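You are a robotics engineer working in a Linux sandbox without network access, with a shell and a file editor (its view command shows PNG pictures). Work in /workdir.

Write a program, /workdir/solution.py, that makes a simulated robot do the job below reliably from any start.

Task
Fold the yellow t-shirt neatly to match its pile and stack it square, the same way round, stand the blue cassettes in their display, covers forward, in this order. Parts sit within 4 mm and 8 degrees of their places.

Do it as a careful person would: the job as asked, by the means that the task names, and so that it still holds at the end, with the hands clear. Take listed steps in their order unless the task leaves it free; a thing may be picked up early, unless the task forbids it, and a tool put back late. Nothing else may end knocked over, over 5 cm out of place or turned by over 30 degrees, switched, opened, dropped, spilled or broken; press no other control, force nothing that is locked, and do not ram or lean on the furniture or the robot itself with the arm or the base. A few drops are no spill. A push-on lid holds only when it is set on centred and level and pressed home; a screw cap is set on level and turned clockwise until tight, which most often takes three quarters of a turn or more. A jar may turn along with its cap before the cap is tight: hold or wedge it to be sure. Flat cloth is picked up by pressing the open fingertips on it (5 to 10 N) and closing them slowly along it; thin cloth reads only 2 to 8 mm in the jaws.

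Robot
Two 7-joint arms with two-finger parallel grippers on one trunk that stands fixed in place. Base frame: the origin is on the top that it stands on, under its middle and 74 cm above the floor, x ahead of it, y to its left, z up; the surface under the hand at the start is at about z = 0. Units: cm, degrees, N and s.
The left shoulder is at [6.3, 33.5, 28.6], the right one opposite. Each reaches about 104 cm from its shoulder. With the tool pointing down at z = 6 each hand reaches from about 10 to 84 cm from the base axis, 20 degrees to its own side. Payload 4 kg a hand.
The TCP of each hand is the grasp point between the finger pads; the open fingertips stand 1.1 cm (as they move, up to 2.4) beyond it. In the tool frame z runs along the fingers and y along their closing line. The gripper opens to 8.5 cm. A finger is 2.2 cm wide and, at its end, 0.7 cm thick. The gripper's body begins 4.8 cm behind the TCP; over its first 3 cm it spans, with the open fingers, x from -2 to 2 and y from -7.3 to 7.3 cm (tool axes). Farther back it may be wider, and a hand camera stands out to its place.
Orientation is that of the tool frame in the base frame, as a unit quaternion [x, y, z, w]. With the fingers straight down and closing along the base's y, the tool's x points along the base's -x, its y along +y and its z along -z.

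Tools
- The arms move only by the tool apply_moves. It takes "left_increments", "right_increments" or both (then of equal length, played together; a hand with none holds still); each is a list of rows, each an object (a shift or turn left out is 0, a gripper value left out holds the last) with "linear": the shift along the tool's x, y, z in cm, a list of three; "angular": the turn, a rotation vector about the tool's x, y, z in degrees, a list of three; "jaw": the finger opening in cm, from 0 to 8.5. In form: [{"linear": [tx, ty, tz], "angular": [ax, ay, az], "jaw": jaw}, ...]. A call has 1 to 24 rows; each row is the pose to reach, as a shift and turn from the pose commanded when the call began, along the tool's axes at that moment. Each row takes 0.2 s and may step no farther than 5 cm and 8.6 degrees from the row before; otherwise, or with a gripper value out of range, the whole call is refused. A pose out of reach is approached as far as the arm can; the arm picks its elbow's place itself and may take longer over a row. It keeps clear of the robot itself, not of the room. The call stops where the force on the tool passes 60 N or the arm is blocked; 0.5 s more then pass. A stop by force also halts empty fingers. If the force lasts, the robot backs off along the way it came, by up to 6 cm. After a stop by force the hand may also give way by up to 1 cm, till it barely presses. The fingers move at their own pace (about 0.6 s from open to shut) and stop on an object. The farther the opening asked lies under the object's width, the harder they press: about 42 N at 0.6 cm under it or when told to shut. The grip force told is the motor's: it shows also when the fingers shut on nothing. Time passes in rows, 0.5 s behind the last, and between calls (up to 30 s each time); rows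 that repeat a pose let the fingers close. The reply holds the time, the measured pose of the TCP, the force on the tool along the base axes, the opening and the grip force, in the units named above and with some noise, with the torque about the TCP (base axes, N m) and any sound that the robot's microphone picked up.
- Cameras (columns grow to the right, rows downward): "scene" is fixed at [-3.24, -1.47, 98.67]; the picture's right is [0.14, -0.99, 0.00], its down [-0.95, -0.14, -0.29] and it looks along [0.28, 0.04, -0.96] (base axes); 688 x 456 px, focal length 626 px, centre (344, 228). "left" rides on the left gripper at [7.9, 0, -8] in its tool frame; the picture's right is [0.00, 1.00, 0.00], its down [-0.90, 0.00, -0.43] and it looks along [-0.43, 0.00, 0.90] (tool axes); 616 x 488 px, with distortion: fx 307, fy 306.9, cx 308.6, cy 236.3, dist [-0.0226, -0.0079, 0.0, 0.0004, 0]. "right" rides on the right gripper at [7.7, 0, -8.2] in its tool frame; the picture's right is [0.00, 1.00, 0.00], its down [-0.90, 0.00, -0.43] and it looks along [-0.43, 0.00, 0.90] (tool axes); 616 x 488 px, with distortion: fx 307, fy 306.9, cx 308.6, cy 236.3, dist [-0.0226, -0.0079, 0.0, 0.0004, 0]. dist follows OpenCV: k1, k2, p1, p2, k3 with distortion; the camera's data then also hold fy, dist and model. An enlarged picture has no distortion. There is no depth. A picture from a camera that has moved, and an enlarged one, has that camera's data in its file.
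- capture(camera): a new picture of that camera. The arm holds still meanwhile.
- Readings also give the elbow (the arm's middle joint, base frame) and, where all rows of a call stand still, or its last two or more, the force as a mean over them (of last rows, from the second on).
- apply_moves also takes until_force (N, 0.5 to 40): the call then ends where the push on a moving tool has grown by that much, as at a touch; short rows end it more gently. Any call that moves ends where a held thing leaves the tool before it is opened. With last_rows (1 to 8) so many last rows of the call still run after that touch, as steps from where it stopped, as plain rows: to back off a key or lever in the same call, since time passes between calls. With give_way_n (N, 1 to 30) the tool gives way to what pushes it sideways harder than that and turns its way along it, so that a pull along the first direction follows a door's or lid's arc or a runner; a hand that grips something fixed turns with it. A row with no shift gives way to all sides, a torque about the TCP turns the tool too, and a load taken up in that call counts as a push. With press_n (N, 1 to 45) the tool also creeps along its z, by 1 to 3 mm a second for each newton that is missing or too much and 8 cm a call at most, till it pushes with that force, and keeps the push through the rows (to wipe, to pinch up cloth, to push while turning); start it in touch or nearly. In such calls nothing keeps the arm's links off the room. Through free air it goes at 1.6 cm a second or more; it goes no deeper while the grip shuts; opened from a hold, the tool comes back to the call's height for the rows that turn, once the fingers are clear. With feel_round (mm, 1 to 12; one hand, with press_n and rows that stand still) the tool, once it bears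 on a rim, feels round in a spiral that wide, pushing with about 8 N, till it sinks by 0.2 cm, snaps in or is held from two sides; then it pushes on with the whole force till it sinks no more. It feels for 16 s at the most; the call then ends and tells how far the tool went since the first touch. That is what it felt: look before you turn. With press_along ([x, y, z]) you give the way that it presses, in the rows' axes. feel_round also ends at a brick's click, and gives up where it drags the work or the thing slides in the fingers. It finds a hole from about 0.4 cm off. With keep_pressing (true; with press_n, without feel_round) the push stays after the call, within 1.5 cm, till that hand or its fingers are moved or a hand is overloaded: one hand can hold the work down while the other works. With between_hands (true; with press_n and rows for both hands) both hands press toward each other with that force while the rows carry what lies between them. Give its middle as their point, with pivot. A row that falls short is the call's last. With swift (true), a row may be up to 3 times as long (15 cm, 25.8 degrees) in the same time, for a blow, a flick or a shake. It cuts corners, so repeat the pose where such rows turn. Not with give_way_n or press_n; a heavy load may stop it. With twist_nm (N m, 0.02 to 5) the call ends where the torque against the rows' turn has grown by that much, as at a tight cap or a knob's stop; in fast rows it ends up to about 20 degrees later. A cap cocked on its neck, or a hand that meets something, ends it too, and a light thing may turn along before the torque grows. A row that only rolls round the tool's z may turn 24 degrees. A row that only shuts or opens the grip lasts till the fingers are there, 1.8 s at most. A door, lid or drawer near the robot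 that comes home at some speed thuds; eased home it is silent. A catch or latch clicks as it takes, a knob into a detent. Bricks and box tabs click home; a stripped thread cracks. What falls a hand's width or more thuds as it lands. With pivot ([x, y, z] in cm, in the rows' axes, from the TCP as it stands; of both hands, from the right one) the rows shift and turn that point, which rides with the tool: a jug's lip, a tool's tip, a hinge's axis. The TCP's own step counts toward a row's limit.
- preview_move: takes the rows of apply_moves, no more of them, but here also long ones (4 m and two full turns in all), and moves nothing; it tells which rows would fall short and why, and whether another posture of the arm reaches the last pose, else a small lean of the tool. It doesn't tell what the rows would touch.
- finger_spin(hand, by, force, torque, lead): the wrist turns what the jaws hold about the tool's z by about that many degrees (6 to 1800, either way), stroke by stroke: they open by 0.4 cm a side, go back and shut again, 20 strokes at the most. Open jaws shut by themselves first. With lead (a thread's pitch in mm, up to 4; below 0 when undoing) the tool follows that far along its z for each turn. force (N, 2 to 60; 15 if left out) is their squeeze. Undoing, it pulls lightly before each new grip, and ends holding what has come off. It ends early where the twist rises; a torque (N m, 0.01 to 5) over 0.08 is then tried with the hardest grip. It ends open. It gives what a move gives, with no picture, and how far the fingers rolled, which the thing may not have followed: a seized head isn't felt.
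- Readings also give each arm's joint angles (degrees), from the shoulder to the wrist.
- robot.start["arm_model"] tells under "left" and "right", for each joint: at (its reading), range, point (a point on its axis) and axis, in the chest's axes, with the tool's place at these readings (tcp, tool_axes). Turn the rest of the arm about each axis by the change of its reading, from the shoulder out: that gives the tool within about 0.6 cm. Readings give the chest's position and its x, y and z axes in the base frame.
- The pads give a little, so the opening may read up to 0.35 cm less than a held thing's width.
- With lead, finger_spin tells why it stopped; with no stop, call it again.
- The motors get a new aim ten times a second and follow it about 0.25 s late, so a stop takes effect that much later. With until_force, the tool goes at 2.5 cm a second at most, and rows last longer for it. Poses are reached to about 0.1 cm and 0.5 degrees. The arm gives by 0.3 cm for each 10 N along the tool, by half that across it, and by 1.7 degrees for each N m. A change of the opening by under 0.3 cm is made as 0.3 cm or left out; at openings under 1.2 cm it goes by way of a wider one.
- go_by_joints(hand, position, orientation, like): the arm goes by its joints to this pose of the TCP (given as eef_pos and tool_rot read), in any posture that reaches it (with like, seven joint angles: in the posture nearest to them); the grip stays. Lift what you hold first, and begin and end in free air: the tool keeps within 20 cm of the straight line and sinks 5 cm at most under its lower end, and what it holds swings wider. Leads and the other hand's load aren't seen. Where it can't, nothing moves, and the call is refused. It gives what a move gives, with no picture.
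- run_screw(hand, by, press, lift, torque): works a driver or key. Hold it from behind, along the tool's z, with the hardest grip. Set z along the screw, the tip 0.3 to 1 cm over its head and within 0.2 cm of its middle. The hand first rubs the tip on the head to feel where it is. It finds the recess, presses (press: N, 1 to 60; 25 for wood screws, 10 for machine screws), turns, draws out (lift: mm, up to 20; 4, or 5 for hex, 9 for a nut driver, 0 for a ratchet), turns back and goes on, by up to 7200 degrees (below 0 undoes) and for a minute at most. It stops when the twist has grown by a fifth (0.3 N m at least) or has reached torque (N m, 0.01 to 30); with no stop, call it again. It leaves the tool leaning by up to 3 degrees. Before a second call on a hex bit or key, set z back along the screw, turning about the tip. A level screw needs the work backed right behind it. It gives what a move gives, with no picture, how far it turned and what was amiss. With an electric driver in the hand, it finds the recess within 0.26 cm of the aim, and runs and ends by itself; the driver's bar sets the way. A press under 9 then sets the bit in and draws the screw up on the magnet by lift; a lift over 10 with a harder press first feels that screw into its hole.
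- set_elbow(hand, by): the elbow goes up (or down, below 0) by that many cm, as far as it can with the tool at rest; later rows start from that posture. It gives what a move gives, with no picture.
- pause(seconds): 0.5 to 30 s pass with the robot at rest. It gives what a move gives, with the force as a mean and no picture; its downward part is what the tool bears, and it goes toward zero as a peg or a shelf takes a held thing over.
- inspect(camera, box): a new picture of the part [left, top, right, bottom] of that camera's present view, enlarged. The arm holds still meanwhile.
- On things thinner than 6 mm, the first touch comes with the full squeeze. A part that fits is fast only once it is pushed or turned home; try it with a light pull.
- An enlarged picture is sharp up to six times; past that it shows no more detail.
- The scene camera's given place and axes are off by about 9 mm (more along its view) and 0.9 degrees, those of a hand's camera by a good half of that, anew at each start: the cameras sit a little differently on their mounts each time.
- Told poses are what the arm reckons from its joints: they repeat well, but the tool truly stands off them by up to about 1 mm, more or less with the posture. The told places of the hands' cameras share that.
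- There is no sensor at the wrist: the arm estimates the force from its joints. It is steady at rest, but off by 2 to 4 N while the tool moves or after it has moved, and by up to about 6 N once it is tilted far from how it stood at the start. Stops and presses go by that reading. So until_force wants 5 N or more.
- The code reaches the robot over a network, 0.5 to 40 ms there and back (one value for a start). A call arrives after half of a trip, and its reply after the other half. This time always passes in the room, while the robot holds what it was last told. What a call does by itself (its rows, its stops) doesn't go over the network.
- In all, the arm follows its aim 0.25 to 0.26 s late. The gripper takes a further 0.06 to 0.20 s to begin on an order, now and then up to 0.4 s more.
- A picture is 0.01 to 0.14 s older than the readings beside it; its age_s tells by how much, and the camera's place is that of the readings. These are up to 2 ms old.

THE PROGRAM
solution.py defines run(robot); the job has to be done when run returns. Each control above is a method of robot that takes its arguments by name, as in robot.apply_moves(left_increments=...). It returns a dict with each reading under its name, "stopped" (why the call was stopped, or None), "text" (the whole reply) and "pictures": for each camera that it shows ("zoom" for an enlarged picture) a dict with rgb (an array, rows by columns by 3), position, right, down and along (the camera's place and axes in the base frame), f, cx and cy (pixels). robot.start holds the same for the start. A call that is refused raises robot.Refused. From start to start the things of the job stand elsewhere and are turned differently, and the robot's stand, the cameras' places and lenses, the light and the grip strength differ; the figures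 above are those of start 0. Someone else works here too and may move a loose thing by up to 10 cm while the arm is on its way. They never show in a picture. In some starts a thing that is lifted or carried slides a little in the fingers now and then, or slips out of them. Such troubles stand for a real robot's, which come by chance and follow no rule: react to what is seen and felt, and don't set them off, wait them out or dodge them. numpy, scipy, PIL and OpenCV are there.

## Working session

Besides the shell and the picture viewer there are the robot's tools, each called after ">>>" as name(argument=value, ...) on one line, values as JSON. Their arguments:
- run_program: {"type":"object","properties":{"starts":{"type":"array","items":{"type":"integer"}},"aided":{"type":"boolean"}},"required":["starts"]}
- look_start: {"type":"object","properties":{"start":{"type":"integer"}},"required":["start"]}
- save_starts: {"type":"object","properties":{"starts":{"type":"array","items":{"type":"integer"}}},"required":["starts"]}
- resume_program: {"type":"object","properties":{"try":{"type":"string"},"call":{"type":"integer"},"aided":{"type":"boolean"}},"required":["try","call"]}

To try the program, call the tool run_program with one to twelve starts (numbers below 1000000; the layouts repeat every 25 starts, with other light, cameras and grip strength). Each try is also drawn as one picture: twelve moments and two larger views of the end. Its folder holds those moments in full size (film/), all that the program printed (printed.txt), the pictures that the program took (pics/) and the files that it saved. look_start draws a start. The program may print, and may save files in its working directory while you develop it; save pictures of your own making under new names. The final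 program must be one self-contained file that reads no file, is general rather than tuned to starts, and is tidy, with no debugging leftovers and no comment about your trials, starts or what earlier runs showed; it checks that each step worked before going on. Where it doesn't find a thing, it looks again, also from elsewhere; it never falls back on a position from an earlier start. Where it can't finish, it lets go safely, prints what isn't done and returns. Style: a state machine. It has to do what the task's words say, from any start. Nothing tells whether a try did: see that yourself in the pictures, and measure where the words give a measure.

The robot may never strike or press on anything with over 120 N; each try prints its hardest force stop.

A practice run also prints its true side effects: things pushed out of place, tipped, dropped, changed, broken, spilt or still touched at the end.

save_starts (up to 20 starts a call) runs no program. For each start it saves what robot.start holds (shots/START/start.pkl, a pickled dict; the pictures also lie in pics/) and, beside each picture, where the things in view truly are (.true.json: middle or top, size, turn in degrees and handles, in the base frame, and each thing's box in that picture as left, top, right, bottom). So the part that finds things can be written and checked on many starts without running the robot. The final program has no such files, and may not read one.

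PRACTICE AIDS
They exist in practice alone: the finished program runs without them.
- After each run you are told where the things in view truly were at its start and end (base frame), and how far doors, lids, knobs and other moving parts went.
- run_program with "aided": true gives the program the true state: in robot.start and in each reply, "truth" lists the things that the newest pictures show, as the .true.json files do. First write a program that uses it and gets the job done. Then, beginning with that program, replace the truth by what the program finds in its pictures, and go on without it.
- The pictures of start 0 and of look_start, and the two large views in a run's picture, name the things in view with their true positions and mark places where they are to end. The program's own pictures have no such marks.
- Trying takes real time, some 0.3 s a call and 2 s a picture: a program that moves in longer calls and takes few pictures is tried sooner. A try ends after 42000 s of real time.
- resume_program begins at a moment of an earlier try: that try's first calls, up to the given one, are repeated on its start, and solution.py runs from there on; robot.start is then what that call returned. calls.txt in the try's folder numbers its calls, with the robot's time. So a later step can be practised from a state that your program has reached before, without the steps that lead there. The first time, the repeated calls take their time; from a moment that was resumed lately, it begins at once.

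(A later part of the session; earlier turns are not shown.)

```bash
cd /workdir; cat dev/core.py
```

```text
import contextlib
import itertools
import math
from collections import Counter, namedtuple

import cv2
import numpy as np
from scipy.optimize import least_squares
from scipy.spatial.transform import Rotation

HANDS = ("left", "right")
SHOULDER = {"left": np.array([6.0, 33.0, 28.6]), "right": np.array([6.0, -33.0, 28.6])}
UPPER_ARM, FOREARM, WRIST_TO_TIP = 42.1, 31.4, 33.4
TIP = 2.4                       # shut fingertips beyond the TCP
TOOL_DOWN = np.diag([1.0, -1.0, -1.0])
CAMERA = np.array([7.9, 0, 10.4])       # the left hand's camera in the frame of the fingertips
FREE_VIEW = 8                   # the middle of its view above the fingers lies so many degrees behind their line


def unit(angle):
    return np.array([math.cos(math.radians(angle)), math.sin(math.radians(angle))])


def heading(v):
    return math.degrees(math.atan2(v[1], v[0]))


def nearest_turn(angle, to, period=360):
    return to + (angle - to + period / 2) % period - period / 2


def norm(v):
    return float(np.linalg.norm(v))


def frame(place, yaw=0.0, pitch=0.0, roll=0.0):
    """A 4 x 4 pose: turned about z, then about its own y, then about its own x."""
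    matrix = np.eye(4)
    matrix[:3, :3] = Rotation.from_euler("ZYX", [yaw, pitch, roll], degrees=True).as_matrix()
    matrix[:3, 3] = place
    return matrix


def shifted(change):
    """The 4 x 4 pose of a shift and a rotation vector."""
    matrix = np.eye(4)
    matrix[:3, :3] = Rotation.from_rotvec(change[3:], degrees=True).as_matrix()
    matrix[:3, 3] = change[:3]
    return matrix


def difference(a, b):
    """The shift and the rotation vector that lead from frame a to frame b, in a's axes."""
    matrix = np.linalg.inv(a) @ b
    return np.concatenate([matrix[:3, 3], Rotation.from_matrix(matrix[:3, :3]).as_rotvec(degrees=True)])


def pose(xy, z, cam, lean=(0, 0)):
    """A hand pose: the place of the shut fingertips, the heading of the camera's side of the
    hand, and the way in which the fingers lean from straight down (degrees, along x and y)."""
    return np.array([xy[0], xy[1], z, cam, lean[0], lean[1]], float)


def tool_frames(poses):
    """The TCP positions and tool axes of an array of hand poses."""
    poses = np.atleast_2d(poses)
    zero = np.zeros(len(poses))
    lean = Rotation.from_rotvec(np.column_stack([poses[:, 5], -poses[:, 4], zero]), degrees=True)
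    spin = Rotation.from_rotvec(np.column_stack([zero, zero, poses[:, 3]]), degrees=True)
    axes = (lean * spin).as_matrix() @ TOOL_DOWN
    return poses[:, :3] - TIP * axes[:, :, 2], axes


def hand_frame(hand_pose):
    """A hand pose as a frame at the fingertips: x toward the camera's side, z up the fingers."""
    matrix = frame(hand_pose[:3])
    matrix[:3, :3] = tool_frames(hand_pose)[1][0] @ TOOL_DOWN
    return matrix


def frame_pose(matrix, cam):
    """The hand pose of such a frame, with the heading nearest to `cam`."""
    along = -matrix[:3, 2]
    lean = along[:2] / max(norm(along[:2]), 1e-9) * math.degrees(math.acos(np.clip(-along[2], -1, 1)))
    upright = Rotation.from_rotvec([-lean[1], lean[0], 0], degrees=True).as_matrix() @ matrix[:3, :3]
    return pose(matrix[:2, 3], matrix[2, 3], nearest_turn(heading(upright[:, 0]), cam), lean)


def up(hand_pose, by):
    return hand_pose + [0, 0, by, 0, 0, 0]


def back(hand_pose, by):
    """The pose drawn back along the fingers."""
    return frame_pose(hand_frame(hand_pose) @ frame([0, 0, by]), hand_pose[3])


def sight(point, distance, cam, slant=0):
    """The hand pose whose camera has the point in the middle of its free view, looking down with that slant."""
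    hand_pose = pose((0, 0), 0, cam, (FREE_VIEW + slant) * unit(cam))
    line = np.append(math.sin(math.radians(slant)) * unit(cam), -math.cos(math.radians(slant)))
    hand_pose[:3] = point - distance * line - hand_frame(hand_pose)[:3, :3] @ CAMERA
    return hand_pose


def azimuth(hand, xy):
    return heading(np.asarray(xy[:2]) - SHOULDER[hand][:2])


def in_reach(hand, tips, leans):
    """Whether the elbow and the wrist stay well inside their ranges, with the elbow up."""
    angle = np.radians(np.linalg.norm(leans, axis=-1, keepdims=True))
    along = np.concatenate([np.radians(leans) * np.sinc(angle / np.pi), -np.cos(angle)], axis=-1)
    wrist = tips - WRIST_TO_TIP * along - SHOULDER[hand]
    span = np.linalg.norm(wrist, axis=-1)
    flat = np.linalg.norm(wrist[..., :2], axis=-1)
    bend = np.arccos(np.clip((span ** 2 + FOREARM ** 2 - UPPER_ARM ** 2) / (2 * span * FOREARM), -1, 1))
    slope = np.arctan2(wrist[..., 2], flat) - bend
    forearm = np.concatenate([wrist[..., :2] * (np.cos(slope) / flat)[..., None], np.sin(slope)[..., None]], axis=-1)
    return (span > 26.3) & (span < 71.5) & (flat > 16) & ((forearm * along).sum(-1) > math.cos(math.radians(108)))


def leaned(hand, poses, way=None):
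    """The poses, leaned as little as the arm needs: toward or from its base, or along `way`."""
    poses = np.array(np.atleast_2d(poses))
    if way is None:
        way = poses[:, :2] - SHOULDER[hand][:2]
        way = way / np.linalg.norm(way, axis=1, keepdims=True)
    amounts = np.array(sorted(range(-60, 61), key=abs), float)
    leans = poses[:, None, 4:] + amounts[None, :, None] * np.atleast_2d(way)[:, None, :]
    first = in_reach(hand, poses[:, None, :3], leans).argmax(axis=1)
    poses[:, 4:] = leans[np.arange(len(poses)), first]
    return poses


class Arms:
    """Moves the two hands along paths of poses given in the base frame."""

    def __init__(self, robot):
        self.robot = robot
        self.reading = dict(robot.start)
        self.at = {}
        for hand in HANDS:
            self.at[hand] = pose((0, 0), 0, azimuth(hand, self.reading[hand + "_eef_pos"]))
            self.at[hand] = self.measured(hand)

    def measured(self, hand):
        matrix = frame(self.reading[hand + "_eef_pos"])
        matrix[:3, :3] = Rotation.from_quat(self.reading[hand + "_tool_rot"]).as_matrix() @ TOOL_DOWN
        return frame_pose(matrix @ frame([0, 0, -TIP]), self.at[hand][3])

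    def width(self, hand):
        return self.reading[hand + "_grip_width"]

    def play(self, rows, **options):
        """Plays rows of (pose, jaw) for one hand or both. False if the move ended early."""
        count = max(len(r) for r in rows.values())
        rows = {h: r + [(r[-1][0], None)] * (count - len(r)) for h, r in rows.items()}
        first = 0
        while first < count:
            last = first + 1
            while last < min(count, first + 24) and all(abs(r[last][0][3] - self.at[h][3]) < 150 for h, r in rows.items()):
                last += 1
            increments = {}
            for hand, r in rows.items():
                tcps, axes = tool_frames([self.at[hand]] + [p for p, _ in r[first:last]])
                shifts = (tcps[1:] - tcps[0]) @ axes[0]
                turns = Rotation.from_matrix(axes[0].T @ axes[1:]).as_rotvec(degrees=True)
                increments[hand + "_increments"] = [
                    dict(linear=s.tolist(), angular=t.tolist(), **({} if jaw is None else {"jaw": float(jaw)}))
                    for s, t, (_, jaw) in zip(shifts, turns, r[first:last])]
            self.reading.update(self.robot.apply_moves(**increments, **options))
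            early = bool(self.reading["stopped"])
            for hand, r in rows.items():
                self.at[hand] = r[last - 1][0].copy()
                now = self.measured(hand)
                off, turned = norm(now[:3] - self.at[hand][:3]), norm(now[3:] - self.at[hand][3:])
                if early or "press_n" in options or off > 0.35 or turned > 2:
                    self.at[hand] = now
                early = early or ("press_n" not in options and (off > 1.5 or turned > 6))
            if early:
                return False
            first = last
        return True

    def rows(self, paths, step=4.7, start=None):
        """Cuts the straight legs through the waypoints into rows that the hands play together."""
        legs = max(len(p) for p in paths.values())
        steps = np.broadcast_to(step, legs)
        share = np.linspace(0, 1, 13)[1:, None]
        dense, cost = {}, 0
        for hand, path in paths.items():
            points = [(start or self.at)[hand]] + list(path) + [path[-1]] * (legs - len(path))
            line = np.vstack([a + (b - a) * share for a, b in zip(points, points[1:])])
            dense[hand] = np.vstack([points[0], leaned(hand, line)])
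            tcps, axes = tool_frames(dense[hand])
            shift = np.linalg.norm(np.diff(tcps, axis=0), axis=1) / np.repeat(steps, len(share))
            turn = np.degrees(Rotation.from_matrix(axes[:-1].transpose(0, 2, 1) @ axes[1:]).magnitude()) / 8.2
            cost = np.maximum(cost, np.maximum(shift, turn))
        total = np.concatenate([[0], np.cumsum(cost + 1e-6)])
        marks = np.linspace(0, total[-1], max(1, math.ceil(total[-1])) + 1)[1:]
        return {hand: [(np.array([np.interp(m, total, column) for column in line.T]), None) for m in marks]
                for hand, line in dense.items()}

    def go(self, paths, step=4.7, jaw=None, **options):
        rows = self.rows(paths, step)
        return self.play({h: [(p, jaw) for p, _ in r] for h, r in rows.items()}, **options)

    def repost(self, hand, goal):
        """Goes to the pose by the joints, ending with the elbow up."""
        goal = leaned(hand, goal)[0]
        tcp, axes = tool_frames(goal)
        turn = azimuth(hand, goal)
        side = -1 if hand == "left" else 1
        self.reading.update(self.robot.go_by_joints(
            hand=hand, position=tcp[0].tolist(), orientation=Rotation.from_matrix(axes[0]).as_quat().tolist(),
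            like=[side * turn, 20, 0, 100, 0, 60, side * (goal[3] - turn)]))
        self.at[hand] = goal
        self.at[hand] = self.measured(hand)

    def picture(self, mount):
        """A new picture from the left hand's camera."""
        reply = self.robot.capture(camera="left")
        self.reading.update(reply)
        return Picture(reply["pictures"]["left"], mount)
```

```bash
cd /workdir; cat dev/job0.py dev/job1.py
```

```text
# ---------------------------------------------------------------- the job

class Trouble(Exception):
    """A step did not work; the state machine lets go and looks again."""


MOST_VISITS = 16                # to one state, before the job is given up
PARKED = pose((40, -52), 28, -30)       # the right hand while the left one works alone
FREE_SPOTS = [(37, 1), (37, 7), (37, 13)]       # bare table beside the display
CALIBRATION_VIEWS = [(0, 23, -180, 15), (-6, 24, -200, 0), (-7, 24, -90, 0), (0, 22, -90, 25), (9, 23, -90, 0), (4, 21, -30, 0)]
WAITING = pose((30, -20), 24, 60)       # the right hand while the left one looks at the shirt
SHIRT_VIEWS = [((37, 16, 0), 52, 0, 2), ((16, 16, 0), 55, 0, -20), ((48, 16, 0), 50, 0, 12)]
PILE_VIEWS = [(29, 55), (40, 55), (18, 55), (29, 42)]
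ASIDE = pose((26, 56), 36, 0)           # the left hand while the right one works alone
TABLE_MAP = (29, 16, 0.4), (34, 56)
WORK_AREA = (29.5, 17, 0.4), (19.5, 24)         # where both hands can pinch cloth
SPREAD = frame([12, 11.5, 0], 10)               # the spread shirt
STRIP = frame([30.5, 37, 0], -90)               # the shirt while its sides are folded
FOLDED_WIDTH, FOLDED_LENGTH = 17.5, 22.2        # between the folds; a packet settles a little larger
LAST_X = 49.3                   # the farthest that fingers can press on the table
STAND_VIEWS = [(30, -19), (30, -4), (30, -34), (14, -19), (44, -19), (37, 10)]


class Job:
    """The state machine. Each state is a method that returns the next state, or None at the end."""

    def __init__(self, robot):
        self.robot, self.arms = robot, Arms(robot)
        self.mount = np.eye(4)
        self.stand, self.filled, self.seated = frame([22, -20, 0]), [], set()
        self.cassette = self.held = None
        self.pile = self.cloth = self.panel = self.face = None
        self.ends, self.diagonal, self.by_cuffs = [], False, False
        self.pictures, self.spreadings, self.survey = [], 0, self.survey_pile
        self.free_spots = itertools.cycle(FREE_SPOTS)
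        self.visits = Counter()
        self.undone = ["the t-shirt is not stacked", "the cassettes are not all in the display"]
        self.recovery = self.prepare

    def run(self):
        state = self.prepare
        while state and self.visits[state.__name__] < MOST_VISITS:
            self.visits[state.__name__] += 1
            note('STATE', state.__name__)
            try:
                state = state()
            except (Trouble, self.robot.Refused) as trouble:
                print(f"{state.__name__}: {trouble}")
                note('TROUBLE', trouble)
                state = self.recovery
        for step in [self.recovery] * bool(state) + [self.clear_hands]:
            with contextlib.suppress(Trouble, self.robot.Refused):
                step()
        print("Not done: " + "; ".join(self.undone) if self.undone else "Done.")

    # ---- shared steps

    def move(self, paths, step=4.7, **options):
        if not self.arms.go(paths, step, **options):
            raise Trouble(self.arms.reading["stopped"] or "a hand fell short of its goal")

    def left(self, *path, **options):
        self.move({"left": list(path)}, **options)

    def touch(self, goal, force=6, step=0.5):
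        """Moves the left hand toward the goal till it touches something. True if it did."""
        return not self.arms.go({"left": [goal]}, step, until_force=force)

    def jaw(self, opening):
        self.arms.play({"left": [(self.arms.at["left"], opening)] * 2})
        return self.arms.width("left")

    def travel(self, goal, height, **options):
        """Takes the left hand to the goal, crossing over at `height` or above."""
        at = self.arms.at["left"]
        self.left(up(at, max(0, height - at[2])), up(goal, max(0, height - goal[2])), goal, **options)

    def look(self, point, distance, cam, slant=0, jaw=8.5):
        if self.arms.at["left"][2] < 14:
            self.left(up(self.arms.at["left"], 16 - self.arms.at["left"][2]))
        self.arms.go({"left": [sight(np.array(point, float), distance, cam, slant)]}, jaw=jaw)
        return self.arms.picture(self.mount)

    def hand(self):
        return hand_frame(self.arms.measured("left"))

    # ---- getting ready

    def square_up(self):
        """Brings both arms into the posture with the elbow up."""
        waiting = [("right", PARKED), ("left", pose((30, 10), 32, -30))]
        for hand, goal in waiting:
            try:
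                self.arms.repost(hand, goal)
            except self.robot.Refused:
                if len(waiting) < 4:
                    waiting.append((hand, goal))

    def prepare(self):
        self.square_up()
        self.calibrate()
        self.recovery = self.let_go
        return self.survey_pile

    def calibrate(self):
        """Finds the stand, and from views of it from several sides how the left camera truly sits."""
        samples = edge_samples(stand_lines([]))
        for x, y in STAND_VIEWS:
            picture = self.look((x, y, 6), 34, -90)
            first = find_stand(picture, [], (-1.5, 0, 1.5))
            if first is None:
                continue
            views = [(picture, samples, first)]
            for aside, distance, cam, slant in CALIBRATION_VIEWS:
                picture = self.look((*first[:2, 3] + aside * unit(cam + 90), 5.5), distance, cam, slant)
                views.append((picture, samples, find_stand(picture, [], (-1.5, 0, 1.5))))
            views = [view for view in views if view[2] is not None]
            stand, mount, met = fit_edges(views, levelled(first), [2, 2, 0, 0, 0, 3], np.ones(6))
            note('calibrated', len(views), met, difference(np.eye(4), mount), difference(np.eye(4), stand))
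            if len(views) > 3 and met > 0.75:
                self.stand, self.mount = stand, mount
                return
    # ---- handling cloth

    def holds_cloth(self, hand):
        return LAYERS[1] < self.arms.width(hand) < 2.2

    def half_span(self):
        return norm(self.arms.at["left"][:2] - self.arms.at["right"][:2]) / 2

    def check_hold(self, hands):
        if not all(self.holds_cloth(hand) for hand in hands):
            raise Trouble("a hand does not hold the cloth")

    def pinch(self, goals, opening=4, layers=1):
        """Presses the open fingertips on the cloth and shuts them along it. A hand that catches too few layers
        tries again, wider. Returns how deep a pleat the fingers have gathered."""
        goals = {hand: leaned(hand, goal, unit(goal[3]))[0] for hand, goal in goals.items()}
        ways = {}
        for hand, goal in goals.items():
            risen, lead = up(self.arms.at[hand], max(0, 18 - self.arms.at[hand][2])), 0.7 if hand == "left" else 0.15
            ways[hand] = [risen, risen + (up(goal, 17) - risen) * np.repeat([lead, 0.7], 3), up(goal, 17), up(goal, hover(opening))]
        self.move(ways, jaw=opening)
        short = list(goals)
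        for jaw, force in ((opening, 7), (opening + 0.8, 9.5), (opening + 1.4, 6)):
            if jaw > opening:
                self.arms.play({hand: [(up(goals[hand], hover(jaw)), jaw)] * 4 for hand in short})
            jaws = [None] * 7 + list(np.arange(jaw - 1.1, 0.5, -1.05)) + [0, 0]
            self.arms.play({hand: [(self.arms.at[hand], width) for width in jaws] for hand in short}, press_n=force)
            if layers > 1:
                self.arms.play({hand: [(up(goals[hand], 1.2), 0)] * 2 for hand in short})
            note('layers', layers, jaw, [self.arms.width(hand) for hand in goals])
            short = [hand for hand in short if not LAYERS[layers] < self.arms.width(hand) < 2.2]
            if not short:
                break
        self.check_hold(goals)
        return jaw / 2

    def carry(self, *stops, **options):
        self.move(paths(*stops), **options)
        self.check_hold(stops[0])

    def tauten(self, stop):
        """Draws the hands apart till the cloth is taut, at most to that stop. Returns the half span."""
        taut = not self.arms.go(paths(stop), 0.3, until_force=5)
        self.check_hold(HANDS)
        note('span', 2 * self.half_span(), taut)
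        return self.half_span() - 0.7 * taut

    def lay(self, *stops, step=3.6, onward=(0, 0)):
        """Trails the cloth along the stops and lets go at the last one.
        The open fingers go `onward` as they rise, which brushes the pinched edge flat."""
        rows = self.arms.rows(paths(*stops), step)
        ends = {hand: row[-1][0] for hand, row in rows.items()}
        brushed = {hand: end + [*onward, 1.5, 0, 0, 0] for hand, end in ends.items()}
        away = self.arms.rows({hand: [stop, up(stop, 6)] for hand, stop in brushed.items()}, [1.8, 3.5], ends)
        if not self.arms.play({hand: rows[hand] + [(end, None), (end, 2.5)] + away[hand] for hand, end in ends.items()}):
            raise Trouble(self.arms.reading["stopped"] or "a hand fell short of its goal")

    def withdraw(self):
        """Takes the right hand out of the view, while the left one rises."""
        left, right = (self.arms.at[hand] for hand in HANDS)
        self.arms.go({"left": [up(left, max(0, 22 - left[2])), pose(0.5 * (left[:2] + (34, 24)), max(left[2], 34), left[3] / 2)],
                      "right": [up(right, max(0, 20 - right[2])), WAITING]}, jaw=4)

    def trailing(self, hand, end):
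        """The stops at which one hand lets the shirt hang free, and then trails it out with its lowest corner last."""
        at = self.arms.at[hand]
        return [{hand: stop} for stop in (up(at, max(0, 40 - at[2])), pose((46, 33), 56, -20), pose(end[:2], end[2], -35))]

    def lay_out(self, hand):
        """Lays the shirt that hangs from one hand out on the table."""
        self.ends, self.diagonal, self.survey = [], False, self.survey_shirt
        self.lay(*self.trailing(hand, (21, 5, 4)))
        self.ends = [self.arms.at[hand][:2]]

    def see_shirt(self, extent=TABLE_MAP):
        """Maps the shirt on the table, from as many views as that takes."""
        pictures, cloth = [], None
        pile = [(x, y, z) for x in (-1.5, self.pile.length + 1.5) for y in (-11, 11) for z in (0, PILE_TOP + 0.5)]
        for view in SHIRT_VIEWS:
            picture = self.look(*view)
            picture.clear &= 1 - picture.covered(self.pile.frame, pile)
            pictures.append(picture)
            cloth = see_cloth(pictures, *extent)
            if cloth and cloth.whole:
                break
        if cloth is None:
            raise Trouble("the t-shirt is not to be seen")
        self.pictures, self.cloth = pictures, cloth
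        return cloth

    def see_pile(self, height):
        """Maps the pile from straight above its middle."""
        for place in ([] if self.pile is None else [on(self.pile.frame, self.pile.length / 2, 0)]) + PILE_VIEWS:
            for _ in range(3):
                cloth = see_cloth([self.look((*place, height), 48, 0)], (*place, height), (20, 18))
                if cloth is None:
                    break
                middle = (cloth.outline.min(axis=0) + cloth.outline.max(axis=0)) / 2
                if cloth.whole and norm(middle - place) < 4 and find_packet(cloth):
                    return cloth
                place = middle
        raise Trouble("the pile is not to be seen")

    def let_go(self):
        """After a trouble: lays down what is still held, and looks again."""
        holding = [hand for hand in HANDS if self.holds_cloth(hand) and self.arms.at[hand][2] > 4][-1:]
        for hand, aside in (("right", PARKED), ("left", ASIDE)):
            if hand not in holding:
                at = self.arms.at[hand]
                self.arms.play({hand: [(at, 4)] * 2})
                self.arms.go({hand: [up(at, max(0, 20 - at[2])), aside]})
        for hand in holding:
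            self.lay_out(hand)
        return self.survey

    # ---- the t-shirt

    def survey_pile(self):
        self.pile = find_packet(self.see_pile(PILE_TOP - 1.5))
        note('pile', difference(np.eye(4), self.pile.frame)[[0, 1, 5]], np.array(self.pile[1:]))
        return self.survey_shirt

    def survey_shirt(self):
        """Sees how far the shirt is spread, and picks the step that takes it further."""
        self.survey = self.survey_shirt
        self.withdraw()
        cloth = self.see_shirt()
        self.panel = body = fit_panel(cloth, heading(SPREAD[:2, 0]), 21)
        note('body', difference(np.eye(4), body.frame)[[0, 1, 5]], np.array(body[1:]), area(within(body.frame, cloth.printed, 18, 37, 10)))
        if (abs(body.width - BODY_WIDTH) < 2 and body.flaw < 1.5 and body.length > BODY_LENGTH - 2.5
                and (abs(difference(SPREAD, body.frame)) < [5, 7, 1, 1, 1, 20]).all()):
            self.face = area(within(body.frame, cloth.printed, 18, 37, 10)) > 20
            if self.face:
                return self.fold_first_side
        else:
            self.panel = find_hem(cloth, self.ends)
            self.face = self.panel and face_up(cloth, self.panel.frame)
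        if self.panel and self.spreadings < 3:
            note('panel', self.face, difference(np.eye(4), self.panel.frame)[[0, 1, 5]], self.panel.width)
            if self.hem_grips(self.face):
                return self.spread_shirt
            if self.hem_grips(not self.face):
                return self.turn_shirt
        return self.open_shirt

    def open_shirt(self):
        """Takes the shirt by two far corners. The cuffs are the corners of the heap that lie farthest apart. Failing that,
        any corner and the one that hangs lowest from it span a diagonal; and when the shirt has hung from that,
        the cuffs are the corner that hung lowest and the end farther from it."""
        cloth, fresh = see_cloth(self.pictures, *WORK_AREA), not self.visits["stretch_shirt"]
        if cloth is None:
            raise Trouble("the t-shirt is out of reach")
        first = min(far_pair(cloth), key=lambda corner: corner.place[1]) if fresh else lowest_corner(cloth, self.ends)
        ends, diagonal = self.ends, self.diagonal
        self.ends, self.diagonal, self.by_cuffs, self.spreadings = [], False, fresh or diagonal, 0
        note('open', fresh, diagonal, first.place, ends)
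        cam = nearest_turn(first.outward, -20 if first.place[1] > 0 else 90, 180)
        grips = {"right": pose(first.place - 1.7 * unit(first.outward), 0, cam)}
        if diagonal:
            end = max(ends, key=lambda place: norm(place - first.place))
            second = min(some_corners(cloth), key=lambda corner: norm(corner.place - end) + 0.03 * corner.angle)
        else:
            self.left(ASIDE)
            self.pinch(grips)
            drag = [{"right": pose(first.place, 4, cam)}, {"right": pose((38, 0), 9, -50)}]
            self.carry(*(drag if fresh else self.trailing("right", (18, 0, 28))), step=3.5)
            second, grips = lowest_corner(self.see_shirt(WORK_AREA), [self.arms.at["right"][:2]]), {}
        note('second', second.place)
        self.pinch(grips | {"left": pose(second.place - 1.7 * unit(second.outward), 0, -22)})
        return self.stretch_shirt

    def stretch_shirt(self):
        """Stretches the shirt between the hands and lays it down: by its cuffs so that it bares its hem,
        by a diagonal so that both ends stay on the table."""
        middle, line = np.array([30, 5]), 165
        self.carry({"left": up(self.arms.at["left"], 12), "right": pose((42, 0), 14, -35)},
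                   both(middle, line, np.clip(self.half_span() + 2, 14, 20), 32))
        half = self.tauten(both(middle, line, 24.3, 32))
        if self.by_cuffs:
            way = [(middle + far * unit(73), span, z) for far, span, z in ((8, half, 25), (18, half - 1.5, 16), (26, 19, 8), (30, 16, 2.5))]
        else:
            way = [((31, 13), 20, 25), ((33, 22), 17, 16), ((34, 29.5), 14.5, 8), ((34, 34.5), 13, 2.5)]
        stops = [both(place, line, min(half, span), z) for place, span, z in way]
        self.lay(*stops)
        self.ends, self.diagonal = [stop[:2] for stop in stops[-1].values()], not self.by_cuffs and half > 19
        return self.survey_shirt

    def hem_grips(self, face):
        """The middle, line and half span of the grips on the hem of a shirt with that face on top, such that spreading
        it brings the print on top; None if they are out of reach."""
        hem, half = self.panel.frame, self.panel.width / 2 - 0.8
        line = nearest_turn(heading(hem[:2, 0]) + (90 if face else -90), 80)
        places = np.array([on(hem, 0.8, y) for y in np.linspace(-half, half, 60)])
        places = places[places[:, 0] < LAST_X]
        if len(places) < 50 or not -35 < line < 195 or places[:, 1].min() < -7 or hem[1, 3] > 25:
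            return None
        middle, half = places.mean(axis=0), norm(places[-1] - places[0]) / 2
        left, right = (norm(grip[:2] - SHOULDER["left"][:2]) for grip in face_to_face(middle, line, half, 0).values())
        return (middle, line, half) if left > 7.5 and right > 18 else None

    def lift_hem(self, face):
        """Lifts the shirt by the corners of its hem and draws the hem straight. Returns its line and half span."""
        middle, line, half = self.hem_grips(face)
        self.ends, self.diagonal = [], False
        self.pinch(face_to_face(middle, line, half, 0))
        middle, slack = np.clip(on(self.panel.frame, 6, 0), (22, 10), (48, 24)), (BODY_WIDTH - 1 - self.panel.width) / 2
        self.carry(face_to_face(middle, line, half, 22))
        return line, self.tauten(face_to_face(middle, line, half + min(slack, 1.2), 22)) if slack > 0.4 else half

    def turn_shirt(self):
        """Lays the shirt across the table, where either hand reaches either corner of its hem."""
        (line, half), across = self.lift_hem(not self.face), 170
        self.carry(face_to_face((36, 20), (line + across) / 2, half, 40), face_to_face((36, 31), across - 5, half, 41))
        self.lay(*(face_to_face(place, across, half - slack, z, (0, -lean))
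                   for place, slack, z, lean in (((35, 29), 0, 29, 0), ((32.5, 10), 0, 5, 15), ((32, 5), 0.5, 0.8, 22))),
                 onward=(0, -2))
        return self.survey_shirt

    def spread_shirt(self):
        """Drags the shirt in over the table's edge by its hem, with the print on top."""
        self.spreadings += 1
        (line, half), square = self.lift_hem(self.face), heading(SPREAD[:2, 1])
        self.carry(face_to_face((39, 17), 0.65 * line + 0.35 * square, half, 38),
                   face_to_face((45, 19), 0.3 * line + 0.7 * square, half, 42),
                   *(face_to_face((x, 18), 92, half, z) for x, z in ((55, 40), (58, 22))))
        self.lay(*(face_to_face(on(SPREAD, way, 0), square, half - slack, z, (-lean, 0))
                   for way, slack, z, lean in ((36, 0, 6, 0), (12, 0, 3, 0), (2, 0, 2, 22), (0, 0.5, 0.8, 26))),
                 onward=-3 * SPREAD[:2, 0])
        return self.survey_shirt

    def fold_first_side(self):
        """Lifts the shirt along the line of its right fold, and drags it in over the table's edge with that side under.
        The pleat at the shoulder settles farther out than the one at the hem, so it is pinched farther in."""
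        body = self.panel.frame
        shoulder = min(38.6, (LAST_X - 1 - on(body, 0, -6.8)[0]) / body[0, 0])
        fold, half = fold_line(on(body, 2.6, -7.9), on(body, shoulder, -6.8))
        line, y = heading(fold[:2, 0]) + 180, STRIP[1, 3] - 2.6 - half
        self.pinch(face_to_face(on(fold, 0, 0), line, half, 0), 5, 2)
        self.carry(face_to_face(on(fold, 0, 7), line, half, 14), face_to_face(on(fold, 3, 14), line - 5, half, 30),
                   face_to_face((48, y), 125, half, 31), face_to_face((57, y), 90, half, 29), face_to_face((57, y), 90, half, 19))
        self.lay(*(face_to_face((x, y), 90, half - slack, z, (-lean, 0))
                   for x, slack, z, lean in ((46, 0, 16, 0), (38, 0, 11, 0), (27.3, 0, 4, 20), (23.3, 0.3, 0.8, 28))),
                 onward=(-3, 0))
        return self.survey_strip

    def survey_strip(self):
        """Measures the shirt after a fold along its length, and picks the next fold if this one is sound."""
        self.survey = self.survey_strip
        self.withdraw()
        cloth = self.see_shirt()
        strip = fit_panel(cloth, heading(STRIP[:2, 0]), 20)
        narrow = strip.width < FOLDED_WIDTH + 3
        self.panel = strip = fit_panel(cloth, heading(STRIP[:2, 0]), 39) if narrow else strip
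        right, left = np.percentile(local(strip.frame, cloth.outline)[:, 1], (0, 100)) * [-1, 1] - strip.width / 2
        note('strip', difference(np.eye(4), strip.frame)[[0, 1, 5]], np.array([*strip[1:], right, left]),
             np.median(local(strip.frame, cloth.printed), axis=0), sides(cloth, strip.frame, [3, 12, 22, 32, 38]).round(1).tolist())
        if (max(strip.flaw, right, left * narrow) > 2.5 or abs(strip.length - BODY_LENGTH) > 3
                or not FOLDED_WIDTH - 2.5 < strip.width < BODY_WIDTH - 4):
            return self.open_shirt
        return self.stack_shirt if narrow else self.fold_second_side

    def fold_second_side(self):
        """Lifts the shirt along the line of its left fold, measured from the first, and lays it back with that side under."""
        strip = self.panel.frame
        hem, shoulder = (np.median(sides(self.cloth, strip, np.arange(5) + begin)[0]) for begin in (3, 33))
        fold, half = fold_line(on(strip, 2.6, hem + FOLDED_WIDTH - 0.3), on(strip, 39, shoulder + FOLDED_WIDTH - 1.1))
        line, outward = heading(fold[:2, 0]) + 180, fold[:2, 1]
        self.pinch(face_to_face(on(fold, 0, 0), line, half, 0), 5, 2)
        self.lay(*(face_to_face(on(fold, 0, way), line, half - slack, z, lean * outward) for way, slack, z, lean in (
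            (-4, 0, 7, 0), (-13, 0, 14, 0), (-17, 0, 14.5, 0), (-12, 0, 11.5, 0), (-5, 0, 5, 20), (0.3, 0.3, 1, 28))),
            step=3, onward=3 * outward)
        return self.survey_strip

    def stack_shirt(self):
        """Lifts the strip across its middle, so that it doubles, and lays it on the pile with the collar on top."""
        self.pile = find_packet(self.see_pile(PILE_TOP - 1.5))
        cross = self.panel.frame @ frame([self.panel.length - FOLDED_LENGTH, 0, 0])
        half, cams, inward = max(6.4, self.panel.width / 2 - 2), (-180, -180), (0, 22)
        line, pile = nearest_turn(heading(cross[:2, 0]) - 90, 180), self.pile.frame
        across, away = nearest_turn(heading(pile[:2, 0]) - 90, 90), -pile[:2, 0]
        pleat = self.pinch(both(on(cross, 0, 0), line, half, 0, cams, inward=(0, 17)), 7, 4)
        self.carry(both(on(cross, 0, 0), line, half, 14, cams, inward=(0, 17)),
                   both(on(cross, -6, 0), line - 5, half, 30, cams, inward=(0, 17)),
                   both((28, 42), (line + across) / 2, half, 31, cams, (-12, 0), (0, 18)),
                   both(on(pile, 24.5, 0), across, half, 29, cams, -27 * away, inward))
        self.survey = self.survey_stack
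        self.lay(*(both(on(pile, way, 0), across, half, PILE_TOP + z, cams, lean * away, inward) for way, z, lean in (
            (24, FOLDED_LENGTH + 1.2 - pleat, -27), (pleat + 11.2, 11.5, -3), (pleat + 3.2, 4.4, 20), (pleat + 0.4, 1.7, 30))),
            step=3, onward=(pleat + 1) * away)
        return self.survey_stack

    def survey_stack(self):
        """Checks that the stack keeps to the outline that the pile had, with the print in the middle."""
        self.withdraw()
        cloth = self.see_pile(PILE_TOP + 0.8)
        middle = self.pile.frame @ frame([self.pile.length / 2, 0, 0])
        beyond = abs(local(middle, cloth.outline)).max(axis=0) - np.array([self.pile.length, self.pile.width]) / 2
        along, across = np.median(local(middle, cloth.printed), axis=0)
        note('stack', np.percentile(local(middle, cloth.outline), (0, 100), axis=0).T.ravel(), beyond, along, across)
        if beyond.max() > 2.7 or along > -4 or abs(across) > 2.5:
            return self.unstack_shirt
        self.undone.pop(0)
        self.square_up()
        self.recovery = self.put_down
        return self.survey_cassettes

    def unstack_shirt(self):
        """Takes the shirt off the pile again, by its shoulder."""
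        self.square_up()
        self.pinch({"left": pose(on(self.pile.frame, self.pile.length - 6, 5), PILE_TOP + 1.5, 0)})
        self.lay_out("left")
        return self.survey_shirt
```

```bash
cd /workdir; cat dev/cloth.py; cat dev/dbg.py dev/var.py dev/build.sh
```

```text
# ---------------------------------------------------------------- the t-shirt and its pile
# A shirt's frame lies in the middle of its hem, or of its folded end, with x toward the collar.

CELL = 0.2                      # of a map of the cloth
BODY_WIDTH, BODY_LENGTH = 31.2, 44.5
PILE_TOP = 5.1
LAYERS = {1: 0.07, 2: 0.26, 4: 0.58}    # the least that the jaws read with so many layers pinched

Cloth = namedtuple("Cloth", "points outline printed whole")
Corner = namedtuple("Corner", "place outward angle index")
Panel = namedtuple("Panel", "frame width length flaw")


def local(thing, points):
    return (np.asarray(points) - thing[:2, 3]) @ thing[:2, :2]


def on(thing, x, y):
    return thing[:2, 3] + thing[:2, :2] @ [x, y]


def see_cloth(pictures, middle, half):
    """The largest piece of yellow cloth within `half` of `middle`, mapped at that height; or None."""
    warm = red = seen = 0
    for picture in pictures:
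        layers = [picture.view(image, frame(middle), half, CELL) for image in (picture.warm, picture.red, picture.clear)]
        warm, red, seen = (np.where(seen, old, new) for old, new in zip((warm, red, seen), layers))
    places = np.array(middle[:2]) + CELL * (np.moveaxis(np.indices(seen.shape), 0, -1) - np.array(seen.shape) // 2)
    yellow = ((warm + 0.5 * red > 0.42) & (warm > 0.25) & (red > -0.05) & (seen > 0)).astype(np.uint8)
    yellow = cv2.morphologyEx(cv2.morphologyEx(yellow, cv2.MORPH_CLOSE, np.ones((3, 3))), cv2.MORPH_OPEN, np.ones((3, 3)))
    outline = max(cv2.findContours(yellow, cv2.RETR_EXTERNAL, cv2.CHAIN_APPROX_NONE)[0], key=cv2.contourArea, default=None)
    if outline is None or cv2.contourArea(outline) * CELL ** 2 < 25:
        return None
    mask = cv2.drawContours(np.zeros_like(yellow), [outline], 0, 1, -1)
    inner = cv2.erode(mask, np.ones((7, 7))) > 0
    printed = inner & (red - warm > np.median((red - warm)[mask > 0]) + 0.13) & (red > np.median(red[mask > 0]) + 0.05)
    whole = not (cv2.dilate(mask, np.ones((7, 7))) > seen).any()
    return Cloth(places[mask > 0], places[outline[:, 0, 1], outline[:, 0, 0]], places[printed], whole)


def corners(cloth, reach=2.2):
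    """The jutting corners of the outline, each with the heading in which it points."""
    count, line = int(reach / CELL), cloth.outline
    before, after = (np.roll(line, shift, axis=0) - line for shift in (count, -count))
    turning = np.sign(cv2.contourArea(line.astype(np.float32), True))
    angle = np.degrees(np.arctan2(turning * (after[:, 0] * before[:, 1] - after[:, 1] * before[:, 0]),
                                  (before * after).sum(axis=1))) % 360 + 1e-6 * np.arange(len(line))
    sharpest = np.min([np.roll(angle, shift) for shift in range(-count, count + 1)], axis=0)
    return [Corner(line[k], heading(-before[k] / norm(before[k]) - after[k] / norm(after[k])), angle[k], k)
            for k in np.flatnonzero((angle <= sharpest) & (angle < 145))]


def spread_from(corner, place):
    """How well a corner serves to pull the cloth away from that place: the farther and sharper, the better."""
    return norm(corner.place - place) - 0.03 * corner.angle


def some_corners(cloth):
    """The corners of the cloth or, where it has too few, points all round it."""
    found = corners(cloth)
    return found if len(found) > 1 else [Corner(place, heading(place - cloth.points.mean(axis=0)), 180, 0)
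                                         for place in cloth.outline[::10]]


def far_pair(cloth):
    """The two corners that lie farthest apart."""
    return max(itertools.combinations(some_corners(cloth), 2), key=lambda c: spread_from(c[0], c[1].place) - 0.03 * c[1].angle)


def lowest_corner(cloth, ends):
    """The corner that hung lowest while the cloth was held at `ends`, where it has just been let go."""
    ends = ends or [cloth.points.mean(axis=0)]
    chord = np.linspace(ends[0], ends[-1], 20)
    return max(some_corners(cloth), key=lambda corner: min(spread_from(corner, place) for place in chord))


def area(points):
    return len(points) * CELL ** 2


def within(thing, points, begin, end, half):
    """Those of the points that lie in a box along the x of a frame."""
    along, across = local(thing, points).T
    return points[(begin < along) & (along < end) & (abs(across) < half)]


def find_hem(cloth, ends):
    """The panel of the edge that is most like the hem, or None: straight between two square corners, as long as the
    body is wide, with plain cloth behind it, and opposite the `ends` at which the shirt has just been let go."""
    best, line = (6.2, None), cloth.outline
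    for first, second in itertools.permutations(corners(cloth, 3), 2):
        width = norm(second.place - first.place)
        between = np.roll(line, -first.index, axis=0)[:(second.index - first.index) % len(line) + 1]
        hem = frame([*(first.place + second.place) / 2, 0], heading(second.place - first.place) + 90)
        hem = hem if np.median(local(hem, cloth.points)[:, 0]) > 0 else hem @ TURNED
        bow = local(hem, between)[:, 0]
        cost = abs(width - BODY_WIDTH + 0.9) + 2 * bow.max() - 1.2 * bow.min()
        cost += (abs(first.angle - 90) + abs(second.angle - 90)) / 40 + 20 * (1 - area(within(hem, cloth.points, 2, 14, 13)) / 312)
        cost += 3 * (area(within(hem, cloth.printed, 0, 9, 16)) > 5)
        if len(ends) == 2:
            cost += max(0, abs(heading(local(hem, np.mean(ends, axis=0)))) - 15) / 6
        if cost < best[0]:
            best = cost, Panel(hem, width, 0, 0)
    note('hem', round(best[0], 1))
    return best[1]


def sides(cloth, axes, stations):
    """How far the cloth reaches to the right and to the left at these places along the x of a frame."""
    along, across = local(axes, cloth.points).T
    return np.array([[pick(across[abs(along - station) < CELL]) for station in np.clip(stations, along.min(), along.max())]
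                     for pick in (np.min, np.max)])


def fit_panel(cloth, yaw, reach):
    """The part of the cloth that has two straight sides for `reach` from the end at which it begins along yaw.
    Its flaw is the most that these sides stray from two parallel lines."""
    for _ in range(3):
        axes = frame([0, 0, 0], yaw)
        along, across = local(axes, cloth.points).T
        edges = sides(cloth, axes, np.percentile(along, 0.5) + np.arange(3, reach))
        half = edges.shape[1] // 2
        yaw += math.degrees(math.atan(np.mean(np.median(edges[:, half:2 * half] - edges[:, :half], axis=1)) / half))
    right, left = np.median(edges, axis=1)
    middle = (left + right) / 2
    end = np.median([along[abs(across - middle - k * (left - right) / 12) < CELL].min(initial=99) for k in range(-5, 6)])
    return Panel(axes @ frame([end, middle, 0]), left - right + CELL, along.max() - end + CELL,
                 abs(edges - [[right], [left]]).max())


def face_up(cloth, hem):
    """Whether the side with the print is on top at the hem: the broad lettering then lies before the round logo."""
    along, across = local(hem, cloth.printed).T
    if area(along) < 6:
        return False
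    aside = abs(across - np.median(across))
    broad = (aside > 4.6) & (aside < 8.5)
    note('face', area(along), area(along[broad]), np.median(along[broad]) if broad.any() else 0, np.median(along[aside < 3]))
    return area(along[broad]) > 1.5 and np.median(along[broad]) < np.percentile(along[aside < 3], 55)


def find_packet(cloth):
    """The panel of a folded shirt. Its print lies nearer to the folded end than to the collar."""
    middle, _, angle = cv2.minAreaRect(cloth.outline.astype(np.float32))
    if area(cloth.printed) < 15:
        return None
    return fit_panel(cloth, nearest_turn(angle, heading(middle - cloth.printed.mean(axis=0)), 90), 17)


def hover(opening):
    """The height from which a pinch with that opening begins: the fingertips draw back as they open."""
    return 2.1 - 0.135 * opening


def fold_line(hem_end, shoulder_end):
    """The frame midway between the ends of a fold, with x toward the shoulder, and half their distance."""
    return frame([*(hem_end + shoulder_end) / 2, 0], heading(shoulder_end - hem_end)), norm(shoulder_end - hem_end) / 2


def both(middle, line, half, z, cams=(-180, -180), lean=(0, 0), inward=(0, 0)):
    """The poses of two hands on a line that runs from the right one to the left one; `cams` count from that line."""
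    return {hand: pose(np.add(middle, side * half * unit(line)), z, line + cam, np.subtract(lean, side * tilt * unit(line)))
            for hand, side, cam, tilt in zip(HANDS, (1, -1), cams, inward)}


def face_to_face(middle, line, half, z, lean=(0, 0)):
    """Two such hands with their cameras toward each other. Close together, their wrists lean apart."""
    return both(middle, line, half, z, (-180, 0), lean, 5 * np.maximum(0, np.array([14.5, 15.8]) - half))


def paths(*stops):
    return {hand: [stop[hand] for stop in stops] for hand in stops[0]}


import pickle, time
np.set_printoptions(precision=2, suppress=True, linewidth=200)
T0, COUNT, LOG, NOW = time.time(), Counter(), open('log.txt', 'w'), ['start']
def note(*a):
    if a[0] == 'STATE': NOW[0] = a[1]
    print(*a, file=LOG, flush=True)
_play, _picture = Arms.play, Arms.picture
def play(self, rows, **o):
    ok = _play(self, rows, **o); L = self.reading; COUNT['calls'] += 1
    note('  .', 't', L['t'], 'real %.0f' % (time.time() - T0), *[f"{h[0]} {np.round(self.measured(h), 1).tolist()} w{L[h + '_grip_width']} e{np.round(L[h + '_elbow']).astype(int).tolist()}" for h in rows], (L['stopped'] or '')[:90], '' if ok else 'EARLY',
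         *[l[:140] for l in L['text'].split('\n') if l and not l.startswith(('left_', 'right_', 'chest', 't:', 'left joints allow', 'right joints allow', 'taken', 'stopped'))])
    if time.time() - T0 > REAL or L['t'] > TMAX or COUNT['calls'] > 900: raise Kill()
    return ok
def picture(self, mount):
    p = _picture(self, mount); COUNT['pic'] += 1; name = '%02d_%s' % (COUNT['pic'], NOW[0])
    pickle.dump((dict(self.reading['pictures']['left']), self.reading.get('truth'), mount, {h: self.measured(h) for h in HANDS}), open(name + '.pkl', 'wb'))
    note('  pic', name)
    return p
Arms.play, Arms.picture = play, picture
TMAX, REAL = 300, 3600
class Kill(BaseException): pass
def run(robot):
    try: Job(robot).run()
    except Kill: print('killed in', NOW[0])
def snap(self, cam, tag=''):
    r = self.robot.capture(camera=cam); COUNT['pic'] += 1
    pickle.dump((dict(r['pictures'][cam]), r.get('truth')), open('%02d_%s_%s%s.pk' % (COUNT['pic'], NOW[0], cam, tag), 'wb'))
_carry = Job.carry
def carry(self, *a, **o):
    _carry(self, *a, **o)
    if len(a) > 1 and len(a[0]) == 2:
        snap(self, 'scene')
Job.carry = carry
VARIANTS = {(54.3, 0.4, 28.8, 48.4, -44.6, 31.1): {}, (45.9, 3.3, 37.5, 51.3, -37.0, 31.6): {}, (45.3, 8.0, 37.3, 54.7, -42.0, 27.0): {}, (45.0, 9.6, 27.3, 36.2, -28.4, 32.8): {'drop': 'left'}, (45.9, 3.4, 37.5, 44.1, -31.7, 27.9): {}, (45.2, 8.6, 26.5, 36.0, -28.7, 34.3): {}, (45.8, 4.2, 37.5, 41.2, -42.4, 36.1): {}, (46.0, 1.5, 37.5, 44.0, -32.0, 31.3): {}, (36.6, 8.8, 36.6, 43.4, -32.6, 31.4): {'face': 1}, (45.9, 2.4, 37.2, 54.1, -49.5, 27.2): {'nohem': 1}, (53.7, 8.4, 31.1, 45.2, -37.8, 26.7): {'face': 1}, (46.0, 0.0, 37.5, 46.0, -42.0, 26.5): {'drop': 'right'}}
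V = {}
_init = Job.__init__
def init(self, robot):
    V.update(VARIANTS[min(VARIANTS, key=lambda k: norm(np.subtract(k, list(robot.start['left_eef_pos']) + list(robot.start['right_eef_pos']))))]); note('V', V); _init(self, robot)
Job.__init__ = init

TMAX, REAL = 700, 9300
_face_up, _find_hem, _tauten = face_up, find_hem, Job.tauten
def face_up(cloth, hem):
    return _face_up(cloth, hem) != bool(V.pop('face', 0))
def find_hem(cloth, ends):
    found = _find_hem(cloth, ends)
    return None if found and V.pop('nohem', 0) else found
def tauten(self, stop):
    hand = V.pop('drop', None)
    if hand:
        self.arms.play({hand: [(self.arms.at[hand], 4)] * 3})
        raise Trouble('forced drop')
    return _tauten(self, stop)
Job.tauten = tauten
cd /workdir/dev; cat core.py cam.py tape.py cloth.py job0.py job1.py job2.py ${1:-dbg.py} > ../solution.py; python3 -c "import ast;ast.parse(open(\"/workdir/solution.py\").read())"
```

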